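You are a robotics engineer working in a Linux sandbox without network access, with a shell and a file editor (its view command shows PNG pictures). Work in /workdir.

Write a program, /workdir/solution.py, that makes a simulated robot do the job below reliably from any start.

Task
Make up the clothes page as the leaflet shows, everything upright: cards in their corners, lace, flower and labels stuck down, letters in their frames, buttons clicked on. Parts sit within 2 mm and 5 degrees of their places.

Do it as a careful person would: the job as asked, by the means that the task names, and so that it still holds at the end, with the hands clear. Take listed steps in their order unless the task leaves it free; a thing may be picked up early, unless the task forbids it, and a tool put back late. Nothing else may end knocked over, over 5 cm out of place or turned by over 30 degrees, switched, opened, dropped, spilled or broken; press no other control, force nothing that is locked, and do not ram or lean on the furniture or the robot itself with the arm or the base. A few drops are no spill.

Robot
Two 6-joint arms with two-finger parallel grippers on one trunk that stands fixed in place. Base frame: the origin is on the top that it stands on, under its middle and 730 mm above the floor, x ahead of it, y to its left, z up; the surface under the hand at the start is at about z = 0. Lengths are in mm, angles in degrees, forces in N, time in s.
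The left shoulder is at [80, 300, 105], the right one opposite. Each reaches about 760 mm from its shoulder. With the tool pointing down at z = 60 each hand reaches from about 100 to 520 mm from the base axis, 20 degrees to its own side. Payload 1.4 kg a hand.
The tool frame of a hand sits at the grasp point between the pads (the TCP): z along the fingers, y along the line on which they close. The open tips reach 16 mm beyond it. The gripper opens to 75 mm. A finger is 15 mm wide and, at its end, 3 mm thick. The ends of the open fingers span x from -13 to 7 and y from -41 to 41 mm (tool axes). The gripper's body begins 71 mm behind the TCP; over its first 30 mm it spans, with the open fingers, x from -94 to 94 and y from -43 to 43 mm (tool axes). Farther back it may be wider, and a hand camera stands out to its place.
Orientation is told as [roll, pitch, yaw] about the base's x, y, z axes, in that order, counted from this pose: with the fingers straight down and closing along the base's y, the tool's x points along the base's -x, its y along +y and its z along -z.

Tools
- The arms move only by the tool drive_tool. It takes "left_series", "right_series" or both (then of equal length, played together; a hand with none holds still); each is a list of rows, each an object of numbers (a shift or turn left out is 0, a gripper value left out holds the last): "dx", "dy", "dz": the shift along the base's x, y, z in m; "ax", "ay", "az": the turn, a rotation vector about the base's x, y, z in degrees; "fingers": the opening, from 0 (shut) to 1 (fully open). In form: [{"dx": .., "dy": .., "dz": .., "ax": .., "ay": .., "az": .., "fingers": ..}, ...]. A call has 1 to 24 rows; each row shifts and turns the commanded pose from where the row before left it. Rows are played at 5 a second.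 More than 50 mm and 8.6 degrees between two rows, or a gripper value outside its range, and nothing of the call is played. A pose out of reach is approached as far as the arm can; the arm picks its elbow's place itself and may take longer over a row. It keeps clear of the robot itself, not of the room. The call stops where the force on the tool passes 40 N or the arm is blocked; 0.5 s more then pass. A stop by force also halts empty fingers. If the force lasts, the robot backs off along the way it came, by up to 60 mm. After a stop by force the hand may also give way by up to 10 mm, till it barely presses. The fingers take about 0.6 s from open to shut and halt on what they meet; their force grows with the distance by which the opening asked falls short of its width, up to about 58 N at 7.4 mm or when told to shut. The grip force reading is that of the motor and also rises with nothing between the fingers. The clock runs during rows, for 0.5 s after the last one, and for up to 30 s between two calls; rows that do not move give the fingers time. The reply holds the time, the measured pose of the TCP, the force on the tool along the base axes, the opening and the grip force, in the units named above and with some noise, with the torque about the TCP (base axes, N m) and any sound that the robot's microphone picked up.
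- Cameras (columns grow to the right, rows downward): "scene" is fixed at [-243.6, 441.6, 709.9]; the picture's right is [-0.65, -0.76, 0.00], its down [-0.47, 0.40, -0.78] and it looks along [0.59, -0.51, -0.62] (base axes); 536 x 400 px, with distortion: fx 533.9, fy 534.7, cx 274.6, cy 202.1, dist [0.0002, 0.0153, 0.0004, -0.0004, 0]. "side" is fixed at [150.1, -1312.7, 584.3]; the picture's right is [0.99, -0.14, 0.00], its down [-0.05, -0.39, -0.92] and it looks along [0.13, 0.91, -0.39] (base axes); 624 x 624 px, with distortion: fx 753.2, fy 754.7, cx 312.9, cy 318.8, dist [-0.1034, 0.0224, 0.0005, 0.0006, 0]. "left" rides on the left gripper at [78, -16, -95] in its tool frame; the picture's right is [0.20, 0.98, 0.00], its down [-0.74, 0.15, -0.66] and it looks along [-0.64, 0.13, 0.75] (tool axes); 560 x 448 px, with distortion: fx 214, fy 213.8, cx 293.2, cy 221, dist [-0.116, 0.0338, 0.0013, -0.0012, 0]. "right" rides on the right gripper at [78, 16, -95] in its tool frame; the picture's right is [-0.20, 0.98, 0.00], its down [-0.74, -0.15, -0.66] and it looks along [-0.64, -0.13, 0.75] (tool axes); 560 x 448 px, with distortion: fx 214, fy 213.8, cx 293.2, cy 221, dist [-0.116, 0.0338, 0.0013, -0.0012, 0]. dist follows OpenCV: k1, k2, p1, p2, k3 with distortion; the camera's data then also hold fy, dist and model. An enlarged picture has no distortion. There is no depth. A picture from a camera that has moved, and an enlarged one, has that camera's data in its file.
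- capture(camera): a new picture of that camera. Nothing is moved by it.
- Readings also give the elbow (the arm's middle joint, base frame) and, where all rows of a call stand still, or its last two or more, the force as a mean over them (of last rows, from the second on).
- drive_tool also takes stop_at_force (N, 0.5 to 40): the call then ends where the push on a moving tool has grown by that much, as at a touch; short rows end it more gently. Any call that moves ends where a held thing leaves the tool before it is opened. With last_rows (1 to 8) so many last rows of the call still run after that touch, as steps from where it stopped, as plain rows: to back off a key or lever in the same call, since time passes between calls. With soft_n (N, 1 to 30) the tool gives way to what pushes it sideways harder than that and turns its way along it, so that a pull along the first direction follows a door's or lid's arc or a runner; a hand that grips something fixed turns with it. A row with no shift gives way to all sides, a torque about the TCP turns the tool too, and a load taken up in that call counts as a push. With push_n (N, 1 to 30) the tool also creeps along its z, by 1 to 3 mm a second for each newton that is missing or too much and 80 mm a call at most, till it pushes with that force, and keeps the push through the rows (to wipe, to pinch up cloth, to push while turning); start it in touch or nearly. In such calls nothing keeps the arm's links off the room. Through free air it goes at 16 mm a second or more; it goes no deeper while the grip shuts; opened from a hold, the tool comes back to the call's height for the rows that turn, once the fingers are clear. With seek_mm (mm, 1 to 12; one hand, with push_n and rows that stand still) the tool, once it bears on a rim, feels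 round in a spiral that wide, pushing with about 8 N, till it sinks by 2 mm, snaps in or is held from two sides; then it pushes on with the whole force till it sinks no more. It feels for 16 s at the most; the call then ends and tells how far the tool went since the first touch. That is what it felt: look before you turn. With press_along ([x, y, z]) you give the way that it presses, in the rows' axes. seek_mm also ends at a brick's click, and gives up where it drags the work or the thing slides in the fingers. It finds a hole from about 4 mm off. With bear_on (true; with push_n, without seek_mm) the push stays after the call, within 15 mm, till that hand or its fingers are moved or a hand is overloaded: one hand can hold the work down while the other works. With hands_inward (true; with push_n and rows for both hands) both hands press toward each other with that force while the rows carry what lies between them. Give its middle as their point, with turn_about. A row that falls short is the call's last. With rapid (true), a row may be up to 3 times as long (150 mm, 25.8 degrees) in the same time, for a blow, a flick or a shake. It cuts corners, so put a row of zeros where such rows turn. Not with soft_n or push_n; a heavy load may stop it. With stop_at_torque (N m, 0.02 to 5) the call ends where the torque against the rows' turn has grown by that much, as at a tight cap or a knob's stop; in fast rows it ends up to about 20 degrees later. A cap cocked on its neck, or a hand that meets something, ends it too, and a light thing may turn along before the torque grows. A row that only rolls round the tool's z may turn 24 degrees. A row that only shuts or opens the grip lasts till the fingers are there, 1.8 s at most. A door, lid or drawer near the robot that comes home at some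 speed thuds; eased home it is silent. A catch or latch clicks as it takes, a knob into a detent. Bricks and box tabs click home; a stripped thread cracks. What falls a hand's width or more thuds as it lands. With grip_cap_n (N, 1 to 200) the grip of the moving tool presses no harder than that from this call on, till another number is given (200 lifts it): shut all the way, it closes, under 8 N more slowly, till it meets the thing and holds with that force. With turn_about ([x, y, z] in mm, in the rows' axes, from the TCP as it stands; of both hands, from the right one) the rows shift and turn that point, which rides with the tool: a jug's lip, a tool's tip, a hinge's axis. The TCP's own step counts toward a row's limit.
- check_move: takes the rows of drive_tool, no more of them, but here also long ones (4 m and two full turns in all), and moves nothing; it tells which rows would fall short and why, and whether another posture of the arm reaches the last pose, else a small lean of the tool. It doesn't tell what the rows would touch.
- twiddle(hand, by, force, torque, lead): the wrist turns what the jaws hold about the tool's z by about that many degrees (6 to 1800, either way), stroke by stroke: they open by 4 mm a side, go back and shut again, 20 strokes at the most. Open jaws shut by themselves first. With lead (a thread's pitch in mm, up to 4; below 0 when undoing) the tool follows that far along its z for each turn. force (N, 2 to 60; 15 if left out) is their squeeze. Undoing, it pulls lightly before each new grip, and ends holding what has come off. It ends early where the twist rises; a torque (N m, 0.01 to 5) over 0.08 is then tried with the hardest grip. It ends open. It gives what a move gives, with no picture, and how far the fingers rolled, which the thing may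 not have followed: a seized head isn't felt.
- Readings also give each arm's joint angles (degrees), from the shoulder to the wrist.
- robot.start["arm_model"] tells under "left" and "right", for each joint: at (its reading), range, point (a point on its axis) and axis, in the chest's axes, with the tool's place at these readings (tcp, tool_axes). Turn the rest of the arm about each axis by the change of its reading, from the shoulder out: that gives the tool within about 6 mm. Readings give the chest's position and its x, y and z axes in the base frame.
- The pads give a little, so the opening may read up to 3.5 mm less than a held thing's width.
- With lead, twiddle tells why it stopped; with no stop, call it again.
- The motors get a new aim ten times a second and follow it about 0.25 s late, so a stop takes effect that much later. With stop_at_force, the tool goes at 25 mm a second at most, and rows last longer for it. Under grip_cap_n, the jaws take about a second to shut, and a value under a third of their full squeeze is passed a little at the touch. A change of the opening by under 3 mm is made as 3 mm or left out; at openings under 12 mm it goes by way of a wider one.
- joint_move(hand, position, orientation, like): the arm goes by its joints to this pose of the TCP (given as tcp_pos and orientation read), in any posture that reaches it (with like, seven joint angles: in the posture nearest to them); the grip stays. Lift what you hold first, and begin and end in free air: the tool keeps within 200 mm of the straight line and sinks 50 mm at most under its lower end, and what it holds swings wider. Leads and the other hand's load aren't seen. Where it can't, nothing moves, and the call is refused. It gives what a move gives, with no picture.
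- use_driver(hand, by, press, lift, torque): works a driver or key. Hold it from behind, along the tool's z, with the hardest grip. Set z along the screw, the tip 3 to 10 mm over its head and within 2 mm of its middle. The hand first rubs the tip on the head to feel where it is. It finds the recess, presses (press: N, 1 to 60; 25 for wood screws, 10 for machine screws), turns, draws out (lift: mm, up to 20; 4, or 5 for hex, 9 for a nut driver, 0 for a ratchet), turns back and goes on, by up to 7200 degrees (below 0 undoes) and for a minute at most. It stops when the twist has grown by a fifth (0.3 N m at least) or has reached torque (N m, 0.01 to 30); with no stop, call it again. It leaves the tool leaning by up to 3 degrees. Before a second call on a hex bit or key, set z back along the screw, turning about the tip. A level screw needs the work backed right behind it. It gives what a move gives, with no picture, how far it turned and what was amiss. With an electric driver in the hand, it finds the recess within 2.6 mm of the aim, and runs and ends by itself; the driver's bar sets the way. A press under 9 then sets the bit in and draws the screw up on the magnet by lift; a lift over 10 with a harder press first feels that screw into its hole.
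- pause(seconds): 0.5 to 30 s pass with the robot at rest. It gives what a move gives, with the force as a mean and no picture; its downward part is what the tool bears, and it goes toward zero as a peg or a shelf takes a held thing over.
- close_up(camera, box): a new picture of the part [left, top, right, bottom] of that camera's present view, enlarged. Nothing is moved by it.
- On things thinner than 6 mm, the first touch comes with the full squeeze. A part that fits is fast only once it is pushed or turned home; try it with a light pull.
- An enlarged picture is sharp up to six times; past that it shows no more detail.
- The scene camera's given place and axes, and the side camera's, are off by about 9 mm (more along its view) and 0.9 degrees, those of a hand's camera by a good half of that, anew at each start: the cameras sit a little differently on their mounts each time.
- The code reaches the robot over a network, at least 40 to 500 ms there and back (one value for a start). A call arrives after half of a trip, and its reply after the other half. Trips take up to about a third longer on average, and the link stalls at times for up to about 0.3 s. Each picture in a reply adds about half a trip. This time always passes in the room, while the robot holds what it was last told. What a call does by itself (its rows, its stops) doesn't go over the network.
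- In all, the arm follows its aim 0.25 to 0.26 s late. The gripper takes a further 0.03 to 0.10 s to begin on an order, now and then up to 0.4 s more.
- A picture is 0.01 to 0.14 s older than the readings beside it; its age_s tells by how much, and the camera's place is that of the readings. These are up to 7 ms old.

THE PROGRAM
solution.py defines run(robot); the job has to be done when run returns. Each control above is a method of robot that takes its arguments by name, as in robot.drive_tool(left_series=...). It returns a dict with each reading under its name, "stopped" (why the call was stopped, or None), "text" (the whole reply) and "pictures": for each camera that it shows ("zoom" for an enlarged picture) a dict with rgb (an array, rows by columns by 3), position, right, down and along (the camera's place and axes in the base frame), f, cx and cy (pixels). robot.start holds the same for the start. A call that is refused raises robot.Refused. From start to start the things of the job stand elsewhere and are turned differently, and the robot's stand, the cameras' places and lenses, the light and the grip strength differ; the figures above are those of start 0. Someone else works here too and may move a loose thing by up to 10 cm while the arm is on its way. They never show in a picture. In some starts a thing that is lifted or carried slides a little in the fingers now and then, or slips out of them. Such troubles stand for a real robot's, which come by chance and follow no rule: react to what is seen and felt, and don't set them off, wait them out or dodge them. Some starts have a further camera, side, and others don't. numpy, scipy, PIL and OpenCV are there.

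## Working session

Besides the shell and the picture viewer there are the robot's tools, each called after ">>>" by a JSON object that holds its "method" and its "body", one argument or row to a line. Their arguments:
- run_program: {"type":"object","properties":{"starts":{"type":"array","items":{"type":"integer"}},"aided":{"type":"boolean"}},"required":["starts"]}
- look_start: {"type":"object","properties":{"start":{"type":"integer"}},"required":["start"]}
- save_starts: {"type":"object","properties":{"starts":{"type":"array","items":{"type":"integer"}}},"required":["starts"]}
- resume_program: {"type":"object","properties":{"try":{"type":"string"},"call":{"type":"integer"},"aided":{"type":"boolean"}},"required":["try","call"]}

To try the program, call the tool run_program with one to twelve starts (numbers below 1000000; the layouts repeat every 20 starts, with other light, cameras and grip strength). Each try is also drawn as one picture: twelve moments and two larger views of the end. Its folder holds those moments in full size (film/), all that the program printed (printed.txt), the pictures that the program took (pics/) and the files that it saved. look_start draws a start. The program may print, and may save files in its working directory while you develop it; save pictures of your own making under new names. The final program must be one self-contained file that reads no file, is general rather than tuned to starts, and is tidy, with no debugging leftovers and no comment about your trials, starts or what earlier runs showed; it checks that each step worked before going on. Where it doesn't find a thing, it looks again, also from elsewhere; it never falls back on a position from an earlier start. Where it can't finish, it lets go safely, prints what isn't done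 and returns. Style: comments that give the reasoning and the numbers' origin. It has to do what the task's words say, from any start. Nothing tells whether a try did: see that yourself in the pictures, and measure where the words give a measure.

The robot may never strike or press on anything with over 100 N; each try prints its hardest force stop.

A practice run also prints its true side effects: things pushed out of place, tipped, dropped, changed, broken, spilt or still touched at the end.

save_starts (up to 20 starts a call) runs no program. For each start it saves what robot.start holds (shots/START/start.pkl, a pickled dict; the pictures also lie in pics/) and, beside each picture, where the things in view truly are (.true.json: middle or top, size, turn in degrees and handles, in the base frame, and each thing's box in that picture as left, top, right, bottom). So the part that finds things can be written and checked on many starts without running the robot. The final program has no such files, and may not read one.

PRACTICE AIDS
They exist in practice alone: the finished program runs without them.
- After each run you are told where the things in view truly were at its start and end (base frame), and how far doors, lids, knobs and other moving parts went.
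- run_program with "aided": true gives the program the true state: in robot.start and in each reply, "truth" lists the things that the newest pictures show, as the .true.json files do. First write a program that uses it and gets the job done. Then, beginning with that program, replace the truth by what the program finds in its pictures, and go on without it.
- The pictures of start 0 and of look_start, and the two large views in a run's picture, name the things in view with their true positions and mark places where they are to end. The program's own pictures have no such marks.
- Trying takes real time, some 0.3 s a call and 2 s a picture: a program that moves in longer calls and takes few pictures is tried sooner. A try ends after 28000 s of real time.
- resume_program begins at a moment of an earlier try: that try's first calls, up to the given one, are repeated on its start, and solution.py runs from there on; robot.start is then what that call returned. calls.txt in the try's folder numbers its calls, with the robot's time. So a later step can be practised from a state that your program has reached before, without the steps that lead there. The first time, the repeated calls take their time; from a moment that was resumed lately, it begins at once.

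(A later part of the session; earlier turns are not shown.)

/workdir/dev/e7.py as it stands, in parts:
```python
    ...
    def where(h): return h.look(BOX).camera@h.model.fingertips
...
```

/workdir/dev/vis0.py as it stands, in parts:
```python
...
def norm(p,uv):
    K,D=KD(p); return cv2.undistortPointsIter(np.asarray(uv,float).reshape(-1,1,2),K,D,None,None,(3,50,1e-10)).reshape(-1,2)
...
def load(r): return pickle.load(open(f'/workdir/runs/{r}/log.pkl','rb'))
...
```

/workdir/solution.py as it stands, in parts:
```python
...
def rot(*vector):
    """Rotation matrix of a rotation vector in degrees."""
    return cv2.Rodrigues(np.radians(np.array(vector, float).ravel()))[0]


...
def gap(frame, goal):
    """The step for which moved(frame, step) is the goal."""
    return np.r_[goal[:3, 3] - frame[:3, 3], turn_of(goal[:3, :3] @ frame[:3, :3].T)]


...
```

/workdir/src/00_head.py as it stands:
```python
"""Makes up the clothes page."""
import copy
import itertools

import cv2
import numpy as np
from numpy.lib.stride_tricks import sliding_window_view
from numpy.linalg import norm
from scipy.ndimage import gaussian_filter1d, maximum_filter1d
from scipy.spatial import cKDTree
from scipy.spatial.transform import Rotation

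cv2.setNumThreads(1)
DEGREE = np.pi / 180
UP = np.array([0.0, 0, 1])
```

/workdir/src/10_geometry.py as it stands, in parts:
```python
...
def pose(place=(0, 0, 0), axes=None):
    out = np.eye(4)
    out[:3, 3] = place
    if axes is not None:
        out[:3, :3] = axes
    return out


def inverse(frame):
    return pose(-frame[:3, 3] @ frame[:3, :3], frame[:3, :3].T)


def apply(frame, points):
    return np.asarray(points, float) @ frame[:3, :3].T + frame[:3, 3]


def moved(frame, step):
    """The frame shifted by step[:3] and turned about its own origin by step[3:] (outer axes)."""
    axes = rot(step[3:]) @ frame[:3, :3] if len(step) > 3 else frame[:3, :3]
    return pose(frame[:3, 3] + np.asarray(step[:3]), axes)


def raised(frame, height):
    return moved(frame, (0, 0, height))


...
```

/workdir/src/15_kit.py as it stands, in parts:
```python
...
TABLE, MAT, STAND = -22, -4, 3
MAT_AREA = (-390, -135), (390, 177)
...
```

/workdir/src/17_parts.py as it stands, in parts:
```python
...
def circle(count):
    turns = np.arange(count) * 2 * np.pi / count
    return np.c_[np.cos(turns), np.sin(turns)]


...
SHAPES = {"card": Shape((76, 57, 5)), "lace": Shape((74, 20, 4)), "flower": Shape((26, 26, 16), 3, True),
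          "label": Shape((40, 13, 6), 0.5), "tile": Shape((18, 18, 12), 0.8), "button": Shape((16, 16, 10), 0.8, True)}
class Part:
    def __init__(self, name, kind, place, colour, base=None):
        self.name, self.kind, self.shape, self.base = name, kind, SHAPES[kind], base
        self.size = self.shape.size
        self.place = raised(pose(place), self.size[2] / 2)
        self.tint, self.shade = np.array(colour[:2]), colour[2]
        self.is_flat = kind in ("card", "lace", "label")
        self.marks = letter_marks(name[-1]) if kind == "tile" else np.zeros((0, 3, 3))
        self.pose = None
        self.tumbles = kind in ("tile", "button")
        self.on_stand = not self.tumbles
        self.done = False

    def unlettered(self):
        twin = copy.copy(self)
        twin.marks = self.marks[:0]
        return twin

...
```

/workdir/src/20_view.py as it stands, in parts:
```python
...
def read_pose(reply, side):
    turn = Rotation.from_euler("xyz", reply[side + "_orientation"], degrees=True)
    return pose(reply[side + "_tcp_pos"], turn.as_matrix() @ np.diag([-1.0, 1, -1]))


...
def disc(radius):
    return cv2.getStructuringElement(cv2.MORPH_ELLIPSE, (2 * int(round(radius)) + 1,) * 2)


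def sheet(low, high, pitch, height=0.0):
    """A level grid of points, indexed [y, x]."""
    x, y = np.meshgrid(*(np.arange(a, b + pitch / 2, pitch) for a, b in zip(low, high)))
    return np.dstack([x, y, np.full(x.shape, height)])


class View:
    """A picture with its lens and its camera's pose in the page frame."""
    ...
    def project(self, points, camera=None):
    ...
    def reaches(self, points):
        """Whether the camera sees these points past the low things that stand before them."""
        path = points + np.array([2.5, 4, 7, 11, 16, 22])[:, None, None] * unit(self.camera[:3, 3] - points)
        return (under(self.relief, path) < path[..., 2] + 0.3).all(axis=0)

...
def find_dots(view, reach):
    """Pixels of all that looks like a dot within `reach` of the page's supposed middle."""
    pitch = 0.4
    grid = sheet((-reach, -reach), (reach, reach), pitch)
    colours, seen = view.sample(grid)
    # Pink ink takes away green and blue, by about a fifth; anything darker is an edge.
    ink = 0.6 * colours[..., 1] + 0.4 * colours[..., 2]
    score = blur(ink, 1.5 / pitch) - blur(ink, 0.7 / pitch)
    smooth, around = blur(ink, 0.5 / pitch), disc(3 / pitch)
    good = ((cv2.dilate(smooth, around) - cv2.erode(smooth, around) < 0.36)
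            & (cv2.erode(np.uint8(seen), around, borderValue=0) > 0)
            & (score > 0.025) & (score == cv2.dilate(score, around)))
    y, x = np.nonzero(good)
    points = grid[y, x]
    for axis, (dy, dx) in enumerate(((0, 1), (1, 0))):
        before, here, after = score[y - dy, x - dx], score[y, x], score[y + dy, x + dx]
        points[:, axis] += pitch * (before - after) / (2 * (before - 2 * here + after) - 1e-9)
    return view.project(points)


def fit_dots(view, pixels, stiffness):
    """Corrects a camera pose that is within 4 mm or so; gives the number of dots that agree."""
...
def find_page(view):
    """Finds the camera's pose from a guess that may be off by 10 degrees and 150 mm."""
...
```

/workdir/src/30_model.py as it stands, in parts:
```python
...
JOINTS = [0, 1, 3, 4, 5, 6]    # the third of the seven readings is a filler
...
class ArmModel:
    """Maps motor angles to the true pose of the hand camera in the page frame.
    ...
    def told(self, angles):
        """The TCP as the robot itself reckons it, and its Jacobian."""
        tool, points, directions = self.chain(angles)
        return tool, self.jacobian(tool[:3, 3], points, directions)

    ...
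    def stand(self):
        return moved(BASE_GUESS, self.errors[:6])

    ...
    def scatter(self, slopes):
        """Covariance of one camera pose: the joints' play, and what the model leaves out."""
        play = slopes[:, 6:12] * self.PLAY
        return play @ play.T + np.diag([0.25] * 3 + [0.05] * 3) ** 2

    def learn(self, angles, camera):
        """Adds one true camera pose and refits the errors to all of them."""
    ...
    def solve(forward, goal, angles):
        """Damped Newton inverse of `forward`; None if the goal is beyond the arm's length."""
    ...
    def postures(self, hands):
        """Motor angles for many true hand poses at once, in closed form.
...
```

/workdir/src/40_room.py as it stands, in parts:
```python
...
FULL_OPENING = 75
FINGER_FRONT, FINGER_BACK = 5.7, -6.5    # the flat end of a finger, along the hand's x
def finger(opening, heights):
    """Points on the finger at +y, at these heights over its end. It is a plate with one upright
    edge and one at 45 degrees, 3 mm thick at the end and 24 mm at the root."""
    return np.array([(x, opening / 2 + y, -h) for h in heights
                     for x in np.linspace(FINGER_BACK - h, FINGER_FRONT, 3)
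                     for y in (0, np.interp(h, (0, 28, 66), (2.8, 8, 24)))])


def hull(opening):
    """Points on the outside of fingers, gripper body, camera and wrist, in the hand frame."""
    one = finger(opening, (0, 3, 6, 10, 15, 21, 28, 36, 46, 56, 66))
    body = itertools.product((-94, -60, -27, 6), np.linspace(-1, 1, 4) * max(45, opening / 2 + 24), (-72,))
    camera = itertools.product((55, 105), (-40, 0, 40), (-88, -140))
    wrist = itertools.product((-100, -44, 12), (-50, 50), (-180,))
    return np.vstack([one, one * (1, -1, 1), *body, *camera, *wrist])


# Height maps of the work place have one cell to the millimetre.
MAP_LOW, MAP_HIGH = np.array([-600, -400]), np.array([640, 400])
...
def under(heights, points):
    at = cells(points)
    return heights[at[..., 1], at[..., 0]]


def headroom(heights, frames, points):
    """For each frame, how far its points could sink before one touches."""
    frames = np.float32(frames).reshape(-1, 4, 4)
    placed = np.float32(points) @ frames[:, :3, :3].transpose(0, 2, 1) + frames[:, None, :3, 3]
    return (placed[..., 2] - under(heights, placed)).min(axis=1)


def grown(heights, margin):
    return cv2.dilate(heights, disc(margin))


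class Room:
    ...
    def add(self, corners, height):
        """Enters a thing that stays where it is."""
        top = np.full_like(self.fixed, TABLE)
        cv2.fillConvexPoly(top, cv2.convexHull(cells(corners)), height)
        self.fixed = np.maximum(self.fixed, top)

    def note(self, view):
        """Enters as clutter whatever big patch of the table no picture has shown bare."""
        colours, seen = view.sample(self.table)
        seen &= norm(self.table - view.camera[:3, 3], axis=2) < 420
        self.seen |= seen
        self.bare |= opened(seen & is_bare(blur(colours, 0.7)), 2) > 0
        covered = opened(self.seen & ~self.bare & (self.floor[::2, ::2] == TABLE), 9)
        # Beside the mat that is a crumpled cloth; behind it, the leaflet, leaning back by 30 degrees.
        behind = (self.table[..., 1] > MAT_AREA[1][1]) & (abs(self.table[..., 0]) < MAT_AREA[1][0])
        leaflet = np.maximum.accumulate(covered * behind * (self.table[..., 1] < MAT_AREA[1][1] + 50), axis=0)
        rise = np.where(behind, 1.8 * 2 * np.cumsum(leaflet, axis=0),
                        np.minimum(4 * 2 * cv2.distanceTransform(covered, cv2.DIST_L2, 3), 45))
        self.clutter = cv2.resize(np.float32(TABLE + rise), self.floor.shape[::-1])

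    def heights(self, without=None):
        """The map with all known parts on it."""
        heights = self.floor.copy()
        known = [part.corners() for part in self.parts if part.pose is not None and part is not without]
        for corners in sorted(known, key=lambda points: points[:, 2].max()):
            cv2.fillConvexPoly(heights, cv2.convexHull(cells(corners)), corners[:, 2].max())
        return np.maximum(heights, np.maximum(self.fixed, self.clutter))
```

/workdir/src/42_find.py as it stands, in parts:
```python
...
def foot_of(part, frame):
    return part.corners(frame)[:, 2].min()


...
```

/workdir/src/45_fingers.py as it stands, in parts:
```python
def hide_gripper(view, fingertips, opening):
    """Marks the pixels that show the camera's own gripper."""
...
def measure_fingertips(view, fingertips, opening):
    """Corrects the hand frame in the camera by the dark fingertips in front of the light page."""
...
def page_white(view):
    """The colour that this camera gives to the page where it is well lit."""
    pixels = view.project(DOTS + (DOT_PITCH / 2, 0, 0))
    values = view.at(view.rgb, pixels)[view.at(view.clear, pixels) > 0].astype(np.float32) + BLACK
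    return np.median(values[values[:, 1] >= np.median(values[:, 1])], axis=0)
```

View /workdir/v/a.png

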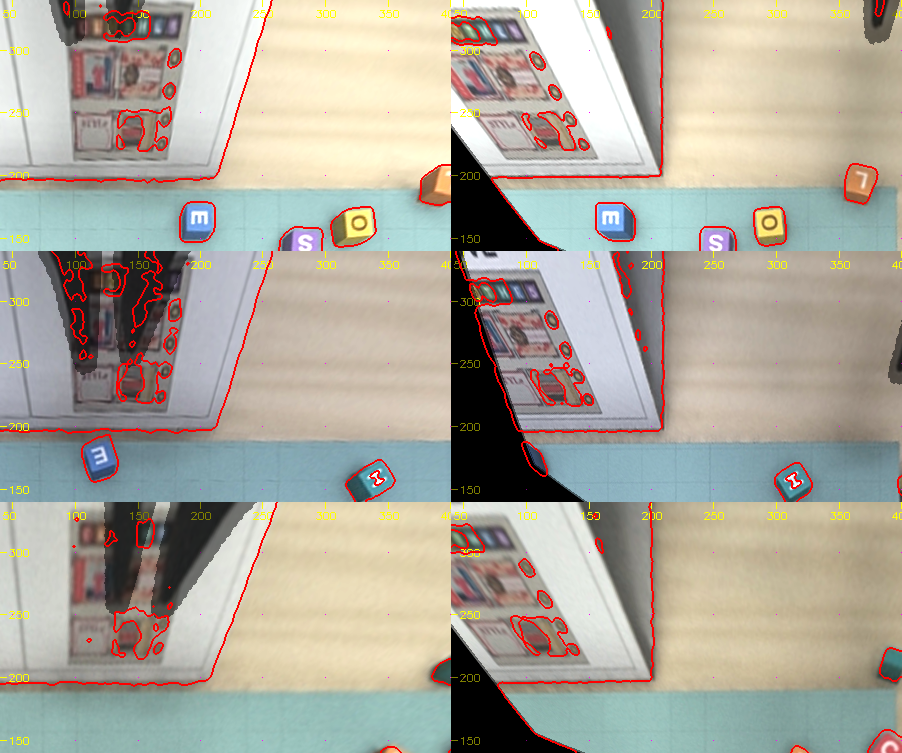

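```bash
cd /workdir && python - <<'E'
p='src/40_room.py'; s=open(p).read()
a=s.index("def hull"); b=s.index("# Height maps")
s=s[:a]+'''def jaws(opening):
    one = finger(opening, (0, 3, 6, 10, 15, 21, 28, 40))
    return np.vstack([one, one * (1, -1, 1)])


# The undersides of the gripper's body, of the camera and of the wrist, in the hand frame.
BODY = np.array([*itertools.product((-94, -60, -27, 6), (-48, -16, 16, 48), (-72,)),
                 *itertools.product((55, 105), (-40, -13, 13, 40), (-88, -140)),
                 *itertools.product((-100, -44, 12), (-50, 50), (-180,))])


'''+s[b:]
s=s.replace('''def grown(heights, margin):
    return cv2.dilate(heights, disc(margin))''','''def grown(heights, margin):
    return cv2.dilate(heights, disc(margin) if margin < 5 else np.ones((2 * margin + 1,) * 2))''')
a=s.index("        # Beside the mat that is"); b=s.index("        self.clutter = cv2.resize")
s=s[:a]+'''        # Beside the mat that is a crumpled cloth; behind it, the leaflet, leaning back by 30 degrees.
        rise = np.minimum(4 * 2 * cv2.distanceTransform(covered, cv2.DIST_L2, 3), 45)
        x, y, (end, back) = self.table[..., 0], self.table[..., 1], MAT_AREA[1]
        foot = (covered > 0) & (abs(x) < end) & (y > back) & (y < back + 45)
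        if foot.any():
            rise = np.where((x >= x[foot].min()) & (x <= x[foot].max()) & (y > back),
                            1.8 * np.maximum(y - y[foot].min(), 0), rise)
'''+s[b:]
s=s.replace('''        top = np.full_like(self.fixed, TABLE)''','''        top = np.full_like(self.fixed, TABLE)''')
open(p,'w').write(s)
p='src/17_parts.py'; s=open(p).read()
s=s.replace('''        self.pose = None
        self.tumbles = kind in ("tile", "button")
        self.on_stand = not self.tumbles
        self.done = False
''','''        self.tumbles = kind in ("tile", "button")
        self.pose = None
        self.on_stand = not self.tumbles
        self.top_known = not self.tumbles
        self.fast = kind in ("card", "tile")      # the others have to be stuck or clicked on first
        self.done = False
        self.failed_grasps = []
''')
open(p,'w').write(s)
E
cat > src/50_hand.py <<'E'


# ---------------------------------------------------------------------------------------------
# One arm with its gripper and camera
# ---------------------------------------------------------------------------------------------

# The motors hold like springs of 80 N m/rad (arm) and 10 N m/rad (wrist); here in N mm/degree^2.
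STIFFNESS = np.array([80, 80, 80, 10, 10, 10]) * 1000 * DEGREE ** 2
# A joint sticks until its aim is this many degrees ahead of it.
FRICTION = np.array([0.3, 0.65, 0.43, 0.45, 0.45, 0.35])
SHOULDER = np.eye(6)[1]
HOVER = 35
# Parts of a hand camera's picture: all that is clear of the gripper; the jaws with the page
# before them; the fingertips alone.
WIDE_BOX, JAWS_BOX, TIPS_BOX = (130, 20, 460, 284), (190, 90, 410, 266), (240, 155, 360, 251)


class Mishap(Exception):
    """A step did not go as planned, so the hand has to get clear and look again."""


def pointing(place, yaw, tilt=0.0, lean=0.0):
    """Hand pose. At yaw 0 the jaws close along X and the camera looks on from -Y; a positive
    tilt lowers the camera's side."""
    down = np.array([[0, -1, 0], [-1, 0, 0], [0, 0, -1.0]])
    return pose(place, rot(0, 0, yaw) @ rot(0, lean, 0) @ rot(tilt, 0, 0) @ down)


class Hand:
    def __init__(self, robot, side, room):
        self.robot, self.side, self.room = robot, side, room
        self.outward = 1 if side == "right" else -1
        self.model = ArmModel(robot.start, side)
        self.lens = View(robot.start["pictures"][side], np.eye(4))
        self.white = np.ones(3, np.float32)
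        self.read(robot.start)
        self.aim = self.angles.copy()
        self.lag = FRICTION * (1, -1, -1, 1, 1, 1)     # angles less aim, after settle()
        self.drift = np.eye(4)                         # true pose = drift @ modelled pose, hereabouts
        self.load = np.zeros((0, 3))                   # corners of the held part, in the hand frame
        self.parked = False

    def read(self, reply):
        rough = np.array(reply[self.side + "_joint angles"])[JOINTS]
        # The pose is told more finely than the angles from which it comes.
        exact = self.model.solve(self.model.told, read_pose(reply, self.side), rough)
        self.angles = rough if exact is None else exact
        self.opening = reply[self.side + "_gripper_width"]
        self.reply = reply

    def frame(self):
        return self.drift @ self.model.hand(self.angles)[0]

    def foot(self):
        """Where the arm stands."""
        return apply(self.model.stand(), self.model.points[0])[:2]

    def drive(self, path, opening=None, **options):
        """Leads the motors' aim through these angles, one row each."""
        rows, last = [], self.model.told(self.aim)[0]
        for angles in path:
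            tool = self.model.told(angles)[0]
            step = gap(last, tool)
            count = int(max(norm(step[:3]) / 49, norm(step[3:]) / 8.5)) + 1
            values = np.r_[step[:3] / 1000, step[3:]] / count
            rows += [dict(zip(("dx", "dy", "dz", "ax", "ay", "az"), values.tolist())) for _ in range(count)]
            last = tool
        if opening is not None:
            rows[0]["fingers"] = float(np.clip(opening / FULL_OPENING, 0, 1))
        self.parked = False
        for first in range(0, len(rows), 24):
            self.read(self.robot.drive_tool(**{self.side + "_series": rows[first:first + 24]}, **options))
            if self.reply["stopped"]:
                self.aim = self.angles.copy()
                raise Mishap(f"the {self.side} arm was stopped: {self.reply['stopped']}")
        self.aim = np.array(path[-1])

    def travel(self, goal, opening=None):
        """Goes to a pose in free air, by the joints, lifted at the shoulder over what is in the way."""
        self.drift = np.eye(4)
        end = self.model.postures(goal)[0]
        step = gap(self.model.hand(self.aim)[0], goal)
        count = int(max(norm(step[:3]) / 35, np.abs(end - self.aim).max() / 7.5, norm(step[3:]) / 7.5)) + 2
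        path = np.linspace(self.aim, end, 3 * count + 1)
        hands, slopes = zip(*map(self.model.hand, path))
        points = np.vstack([jaws(max(self.opening, opening or 0)), BODY, self.load])
        short = np.clip(14 - headroom(grown(self.room.heights(), 10), hands, points), 0, 80)
        lift = np.minimum(np.maximum.accumulate(short), np.maximum.accumulate(short[::-1])[::-1])
        lift = maximum_filter1d(lift, 7) / np.minimum(np.array(slopes)[:, 2, 1], -3)
        path = list((path + np.outer(lift, SHOULDER))[::3])
        self.drive(path[:int(lift[0] < -1)] + path + [end] * 2, opening)
        if np.abs(self.angles - end).max() > 4:
            self.aim = self.angles.copy()
            raise Mishap(f"the {self.side} arm fell short of its goal")

    def settle(self, goal):
        """Goes to a nearby pose. Friction leaves each joint short by the same angle every time
        that it comes from the same side, so all of them come in slowly from a posture 20 mm up."""
        angles = self.model.solve(self.model.hand, inverse(self.drift) @ goal, self.angles)
        if angles is None or (angles < self.model.low).any() or (angles > self.model.high).any():
            raise Mishap(f"the {self.side} arm does not reach")
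        slopes = self.model.hand(angles)[1]
        back = np.array([1.1, -1.7, -1.3, 0, 0, 1.5])
        back[3:5] = -np.linalg.solve(slopes[:2, 3:5], slopes[:2] @ back)
        self.drive([angles - self.lag + back * share for share in (1, 1, 0.7, 0.45, 0.25, 0.1, 0, 0, 0)])
        self.lag += 0.6 * (self.angles - angles)

    def settle_within(self, goal, across, up):
        for _ in range(6):
            self.settle(goal)
            miss = gap(self.frame(), goal)
            if norm(miss[:2]) < across and abs(miss[2]) < up:
                return
        raise Mishap(f"the {self.side} hand does not get to its place")

    def lift(self, height):
        """Goes straight up. Each joint's aim first takes up its friction, so that all start together."""
        start = self.model.hand(self.angles)[0]
        ends = [raised(start, height * share) for share in (0, 0.1, 0.25, 0.45, 0.7, 1)]
        path = self.model.postures(ends)
        path = np.clip(path + self.angles - path[0], self.model.low + 1, self.model.high - 1)
        self.drive(path + FRICTION * np.clip((path[-1] - path[0]) * HOVER / height, -1, 1))

    def lower(self, depth):
        """Lets the hand down by the shoulder alone; the other joints stick and add no error."""
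        goal = self.aim - depth * SHOULDER / self.model.hand(self.angles)[1][2, 1]
        self.drive([*np.linspace(self.aim, goal, int(depth / 2) + 2)[1:], goal, goal])

    def descent(self):
        """The step that a millimetre of lower() makes."""
        slopes = self.model.hand(self.angles)[1][:, 1]
        return slopes / -slopes[2]

    def press(self, resting, force):
        """Winds the motors' springs up from the aim `resting`, so that they push straight down."""
        goal = resting - force * self.model.hand(self.angles)[1][2] / STIFFNESS
        self.drive([*np.linspace(self.aim, goal, 4)[1:], goal, goal, goal])

    def shut(self, force):
        self.drive([self.aim] * 5, 0, grip_cap_n=force)

    def open(self, opening):
        self.drive([self.aim] * 4, opening)
        self.load = self.load[:0]

    def look(self, box=None, part=None):
        """A picture, placed by the page's dots if it shows them and by the arm's model if not."""
        if box is None:
            picture = self.robot.capture(camera=self.side)["pictures"][self.side]
        else:
            picture = self.robot.close_up(camera=self.side, box=[int(edge) for edge in box])["pictures"]["zoom"]
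        camera, slopes = self.model.camera(self.angles)
        view = View(picture, self.drift @ camera)
        view.white, view.relief = self.white, self.room.heights(without=part)
        hide_gripper(view, self.model.fingertips, self.opening)
        if len(self.model.sightings) >= 5 or find_page(view):
            pixels = find_dots(view, 104)
            doubt = self.model.scatter(slopes) + slopes @ self.model.doubt @ slopes.T
            view.dots = fit_dots(view, pixels, np.linalg.inv(doubt))
            self.drift = view.camera @ inverse(camera)
        return view

    def box(self, spot, radius):
        """The part of the picture that shows this much round a spot."""
        pixels = self.lens.project(spot + radius * np.c_[circle(8), np.zeros(8)], self.model.camera(self.angles)[0])
        low, high = pixels.min(axis=0) - 8, pixels.max(axis=0) + 8
        half = self.lens.size / 2 * np.clip(((high - low) / self.lens.size).max(), 1 / 6, 0.7)
        middle = np.clip((low + high) / 2, half, self.lens.size - half)
        return np.r_[middle - half, middle + half]

    def vantage(self, spot, height, yaws, slant=0.35):
        """(cost, hand pose) for looking down on a spot, past the fingers, from about this height,
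        slant and one of these sides; the cost is infinite if there is no such pose."""
        eye = inverse(self.model.fingertips)[:3, 3]
        hands, costs = [], []
        for yaw, turn, tilt in itertools.product(yaws, range(-45, 46, 15), range(-20, 41, 10)):
            axes, ahead = pointing(spot, yaw + turn, tilt)[:3, :3], rot(0, 0, yaw + turn)[:, 1]
            for back, extra in itertools.product((-0.1, 0.15, 0.35, 0.55, 0.8, 1.1), (0, -25, 25, 50)):
                if 2 < np.degrees(np.arctan(back)) - tilt < 24:
                    hands.append(pose(spot + (height + extra) * (UP - back * ahead) - axes @ eye, axes))
                    costs.append(abs(turn) / 4 + abs(tilt) / 2 + 40 * abs(back - slant) + abs(extra) / 2)
        room = headroom(grown(self.room.heights(), 10), hands, np.vstack([jaws(12), jaws(FULL_OPENING), BODY]))
        costs = np.where((self.model.spare(hands) > 3) & (room > 15), costs, np.inf)
        return costs.min(), hands[costs.argmin()]

    def calibrate(self):
        """Looks at the page from all round, which shows the arm's errors, and at the fingertips."""
        out, whites = self.outward, []
        for x, y, z, yaw, tilt, lean in ((50, -40, 80, 10, 0, 0), (20, -50, 65, 0, 0, 0), (70, -20, 65, 50, 10, 8),
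                                         (60, 0, 50, 95, 25, 0), (50, 20, 50, 135, 0, -8), (30, 0, 40, 90, -10, 0),
                                         (20, -20, 40, 40, 25, -10), (10, -30, 50, -40, -5, 10),
                                         (0, -10, 50, -55, 20, 0), (0, 0, 35, 0, 25, 0)):
            goal = pointing((out * x, y, z if self.model.sightings else 80), out * yaw, tilt, out * lean)
            nearer = [moved(goal, (out * 8 * k, -6 * k, 0)) for k in range(25)]
            reached = self.model.spare(nearer) > 4
            if reached.any():
                self.travel(nearer[reached.argmax()], 12)
                view = self.look(WIDE_BOX)
                if view.dots > 30:
                    self.model.learn(self.angles, view.camera)
                    whites.append(page_white(view))
        if len(whites) < 5:
            raise Mishap(f"the {self.side} camera does not find the page")
        self.white = np.median(whites, axis=0)
        self.model.fingertips = inverse(moved(np.eye(4), self.model.errors[14:])) @ self.model.fingertips
        self.travel(pointing((-14 + out * 43, -72, 27), 0), 38)
        self.model.fingertips = measure_fingertips(self.look(TIPS_BOX), self.model.fingertips, self.opening)

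    def park(self):
        if not self.parked:
            self.travel(pointing((*self.foot() + (self.outward * 150, 150), 120), -self.outward * 45, 15))
            self.parked = True
E
cat > src/60_plan.py <<'E'


# ---------------------------------------------------------------------------------------------
# Which hand takes a part how, and whether it has to be set down and taken anew on the way
# ---------------------------------------------------------------------------------------------

TIP_CLEARANCE = 1.2        # over a flat part's underside, which keeps the fingers off the glue
TILT_STEP = 5
SLACKS = {6: 0, 3.5: 1.5, 2: 6}    # room between an open finger and the part, and what it costs
MOVE_COST = 10             # all costs are in tenths of the bother of one more move

Move = collections.namedtuple("Move", "hand index grasp width source slack target release final")


@functools.lru_cache
def grasps(kind):
    """Hand poses in a part's frame, indexed [way of closing, tilt, offset]; their widths and costs."""
    size, ways = SHAPES[kind].size, [rot(0, 0, yaw) for yaw in (0, 90, 180, 270)]
    if kind in ("tile", "button"):
        ways += [rot(0, 90, 0), rot(0, -90, 0)]
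        # Fingers that reach past the middle hold best; shallow grips get into tight places.
        offsets = [((x, 0, depth), abs(x) + cost) for x in (0, -3, 3)
                   for depth, cost in ((2.5, 0), (0.5, 0.4), (-1.5, 2), (-3.5, 6))]
        upright = np.array([[pointing((0, 0, 0), 0, tilt) @ pose(offset) for offset, _ in offsets]
                            for tilt in range(0, 360, TILT_STEP)])
        costs = [cost for _, cost in offsets]
    else:
        pad = np.array([(x, 0, -h) for h in np.arange(0, 12, 0.5) for x in np.arange(FINGER_BACK - h, FINGER_FRONT, 0.4)])
        lowest = -size[2] / 2 + (6 if kind == "flower" else TIP_CLEARANCE)
        upright, shifts = [], (0, -2, 2, -4.5, 4.5)
        for tilt in range(-35, 36, TILT_STEP):
            hand = pointing((0, 0, 0), 0, tilt)
            hand = raised(hand, lowest - apply(hand, pad)[:, 2].min())
            touching = apply(hand, pad)
            middle = touching[touching[:, 2] < size[2] / 2, 1].mean()
            upright.append([moved(hand, (0, shift - middle, 0)) for shift in shifts])
        costs = np.abs(shifts) / 2
    hands = np.array([pose(axes=way) @ upright for way in ways])
    widths = np.round(abs(hands[..., :3, 1]) @ size)
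    return hands, widths, np.where(widths < FULL_OPENING - 12, costs, np.inf)


class Planner:
    def __init__(self, room, hands, part):
        self.hands, self.part = hands, part
        self.heights = room.heights(without=part)
        self.tight, self.wide = grown(self.heights, 2), grown(self.heights, 10)
        self.grasps, self.widths, self.costs = grasps(part.kind)

    def ease(self, frame, final=False):
        """What it costs each hand to use each grasp on the part at this pose, and the slack for it."""
        costs, slacks = np.full((len(self.hands), *self.widths.shape), np.inf), np.zeros(self.widths.shape)
        for width in np.unique(self.widths[np.isfinite(self.costs)]):
            usable = (self.widths == width) & (self.grasps[..., :3, 2] @ frame[2, :3] < -np.cos(42 * DEGREE))
            if not usable.any():
                continue
            poses = frame @ self.grasps[usable]
            body = headroom(self.wide, poses, BODY)
            shut = headroom(self.tight, poses, jaws(width))
            rooms = np.minimum(shut, [headroom(self.tight, poses, jaws(width + 2 * slack)) for slack in SLACKS])
            cramped = np.where(rooms > 0.7, np.maximum(2.5 - rooms, 0) + np.c_[list(SLACKS.values())], np.inf)
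            slacks[usable] = np.array(list(SLACKS))[cramped.argmin(axis=0)]
            tilt = np.degrees(np.arcsin(-poses[:, 2, 0]))
            # With the camera's side low, it looks into the hand's own shadow.
            cost = cramped.min(axis=0) + abs(tilt) / 12 + final * np.maximum(tilt - 15, 0) / 4
            cost += np.where(body > 4, np.maximum(12 - body, 0) / 3, np.inf)
            for k, hand in enumerate(self.hands):
                spare = np.minimum(hand.model.spare(poses), hand.model.spare(pose(UP * HOVER) @ poses))
                costs[k][usable] = cost + np.where(spare > 3, np.maximum(9 - spare, 0) / 3, np.inf)
        return costs, slacks

    def best_of(self, frames, final=False):
        """ease() over several (pose, cost) that would all do, and which one is best for each grasp."""
        costs, slacks = zip(*(self.ease(frame, final) for frame, _ in frames))
        costs = np.array([cost + extra for cost, (_, extra) in zip(costs, frames)])
        choice = costs.argmin(axis=0)
        return costs.min(axis=0), lambda index: (frames[choice[index]][0], slacks[choice[index]][index[1:]])

    def spins(self, frame):
        """A button is the same however it is turned about its axis."""
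        turns = range(0, 90, 10) if self.part.kind == "button" else (0,)
        return [(frame @ pose(axes=rot(0, 0, turn)), 0) for turn in turns]

    def rests(self):
        """Poses in which a tile or button may be set down: each way up, at a clear spot before
        each arm and at one between the arms."""
        feet = np.array([hand.foot() for hand in self.hands])
        level = grown(self.heights, 28) + grown(-self.heights, 28) == 0
        crowded = grown(self.heights, 115) - self.heights
        wishes = [foot + (-130 * hand.outward, 230) for foot, hand in zip(feet, self.hands)] + [feet.mean(axis=0) + (0, 75)]
        for wish in wishes:
            spots = sheet(wish - 120, wish + 120, 6).reshape(-1, 3)
            spots[:, 2] = under(self.heights, spots)
            usable = under(level, spots) & np.isin(spots[:, 2], (TABLE, MAT)) & (spots[:, 1] > feet[0, 1] + 50)
            costs = np.where(usable, norm(spots[:, :2] - wish, axis=1) + 2 * under(crowded, spots), np.inf)
            spot = spots[costs.argmin()]
            x, y = min(spot[:2] - feet, key=norm)
            for axes in Rotation.create_group("O").as_matrix()[:24 * usable.any()]:
                frame = pose(spot, rot(0, 0, np.arctan2(y, x) / DEGREE) @ axes)
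                yield raised(frame, spot[2] - foot_of(self.part, frame))

    def set_downs(self, rest):
        """ease() at a rest, and the same for getting there: the hand tilts too little to turn a
        part over, so it may let go of it on an edge, well short of where it would topple."""
        costs, slacks = self.ease(rest)
        most = (35 if abs(rest[2, 2]) > 0.5 else 20) // TILT_STEP
        tips = np.arange(-most, most + 1)
        tipped = np.array([np.roll(costs, -tip, axis=2) + (tip / 2) ** 2 + abs(tip) / 2 for tip in tips])
        choice = tips[tipped.argmin(axis=0)].astype(np.int8)

        def target(index):
            _, way, tilt, offset = index
            like = way, (tilt + choice[index]) % costs.shape[2], offset
            frame = rest @ self.grasps[like] @ inverse(self.grasps[index[1:]])
            return raised(frame, foot_of(self.part, rest) - foot_of(self.part, frame)), slacks[like]
        return costs, tipped.min(axis=0) + norm(rest[:3, 3] - self.part.pose[:3, 3]) / 200, target

    def next_move(self, aside=False):
        """The first move of the cheapest way to the part's place, or just to a clear spot."""
        part = self.part
        # A part that is taken a little askew squares itself up between the fingers.
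        skews = [(moved(part.pose, (0, 0, 0, 0, 0, yaw)), 8) for yaw in (-12, 12) if part.kind == "tile"]
        taking, source = self.best_of(self.spins(part.pose) + skews)
        taking = taking + self.costs + MOVE_COST
        for index in part.failed_grasps:
            taking[index[:2]] += 4
        placing, target = self.best_of(self.spins(part.place), final=True)
        options = [] if aside else [(taking + placing, target, True)]

        if part.tumbles and (aside or options[0][0].min() > 2.4 * MOVE_COST):
            rests = [self.set_downs(rest) for rest in self.rests()]
            remaining = np.zeros(len(rests))
            onward = placing
            for _ in range(0 if aside else 4):
                remaining = [(retaking + self.costs + onward).min() + MOVE_COST for retaking, _, _ in rests]
                onward = np.min([placing] + [laying + rest for (_, laying, _), rest in zip(rests, remaining)], axis=0)
            options += [(taking + laying + rest, target, False) for (_, laying, target), rest in zip(rests, remaining)]

        costs, target, final = min(options, key=lambda option: option[0].min(), default=(taking + np.inf, None, None))
        if not np.isfinite(costs.min()):
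            return None
        index = np.unravel_index(costs.argmin(), costs.shape)
        return Move(self.hands[index[0]], index, self.grasps[index[1:]], self.widths[index[1:]],
                    *source(index), *target(index), final)
E
python - <<'E'
p='/workdir/src/00_head.py'; s=open(p).read()
s=s.replace("import copy\n","import collections\nimport copy\nimport functools\n"); open(p,'w').write(s)
p='/workdir/src/20_view.py'; s=open(p).read()
s=s.replace("    return view.project(points)\n\n\ndef fit_dots","    return view.project(points[view.reaches(points)])\n\n\ndef fit_dots"); open(p,'w').write(s)
E
python - <<'E'
import json,glob
for f in sorted(glob.glob('/workdir/shots/0/pics/*true.json'))[:1]: print(json.load(open(f)))
E
```

```text
{'time_s': 0.0, 'things': [{'name': 'outfit card', 'centre': [453.0, 135.0, 28.0], 'size': [76.0, 57.0, 5.0], 'yaw': -90.0, 'tilt': 0, 'foot_top_z': [25.0, 30.0], 'box': [88, 140, 175, 210]}, {'name': 'floral card', 'centre': [353.0, 260.0, 28.0], 'size': [76.0, 57.0, 5.0], 'yaw': -90.0, 'tilt': 0, 'foot_top_z': [25.0, 30.0], 'box': [220, 51, 326, 151]}, {'name': 'style card', 'centre': [353.0, 135.0, 28.0], 'size': [76.0, 57.0, 5.0], 'yaw': -90.0, 'tilt': 0, 'foot_top_z': [25.0, 30.0], 'box': [24, -18, 172, 120]}, {'name': 'brands card', 'centre': [453.0, 260.0, 28.0], 'size': [76.0, 57.0, 5.0], 'yaw': -90.0, 'tilt': 0, 'foot_top_z': [25.0, 30.0], 'box': [215, 171, 293, 234]}, {'name': 'lace trim', 'centre': [258.0, 240.0, 27.0], 'size': [74.0, 20.0, 4.0], 'yaw': -90.0, 'tilt': 0, 'foot_top_z': [25.0, 29.0]}, {'name': 'peach flower', 'centre': [258.0, 125.0, 33.0], 'size': [27.0, 27.0, 16.0], 'yaw': -90.0, 'tilt': 0, 'foot_top_z': [25.0, 42.0]}, {'name': 'clothing label', 'centre': [338.0, -330.0, 28.0], 'size': [40.0, 13.0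, 6.0], 'yaw': -90.0, 'tilt': 0, 'foot_top_z': [25.0, 31.0]}, {'name': 'clothing label', 'centre': [338.0, -415.0, 28.0], 'size': [40.0, 13.0, 6.0], 'yaw': -90.0, 'tilt': 0, 'foot_top_z': [25.0, 31.0]}, {'name': 'clothing label', 'centre': [338.0, -245.0, 28.0], 'size': [40.0, 13.0, 6.0], 'yaw': -90.0, 'tilt': 0, 'foot_top_z': [25.0, 31.0]}, {'name': 'letter tile', 'centre': [461.0, -291.0, 24.0], 'size': [18.0, 18.0, 12.0], 'yaw': 74.0, 'tilt': 0, 'foot_top_z': [18.0, 30.0]}, {'name': 'letter tile', 'centre': [425.0, -382.0, 24.0], 'size': [18.0, 18.0, 12.0], 'yaw': -59.0, 'tilt': 0, 'foot_top_z': [18.0, 30.0]}, {'name': 'letter tile', 'centre': [327.0, -458.0, 24.0], 'size': [18.0, 18.0, 12.0], 'yaw': 11.0, 'tilt': 0, 'foot_top_z': [18.0, 30.0]}, {'name': 'letter tile', 'centre': [490.0, -32.0, 24.0], 'size': [18.0, 18.0, 12.0], 'yaw': -87.0, 'tilt': 0, 'foot_top_z': [18.0, 30.0], 'box': [-3, 172, 3, 181]}, {'name': 'letter tile', 'centre': [482.0, -505.0, 6.0], 'size': [18.0, 18.0, 12.0], 'yaw': -175.0, 'tilt': 180, 'foot_top_z': [0.0, 12.0]}, {'name': 'letter tile', 'centre': [466.0, -212.0, 24.0], 'size': [18.0, 18.0, 12.0], 'yaw': -100.0, 'tilt': 0, 'foot_top_z': [18.0, 30.0]}, {'name': 'letter tile', 'centre': [557.0, -300.0, 9.0], 'size': [18.0, 18.0, 12.0], 'yaw': 71.0, 'tilt': 90, 'foot_top_z': [0.0, 18.0]}]}
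```

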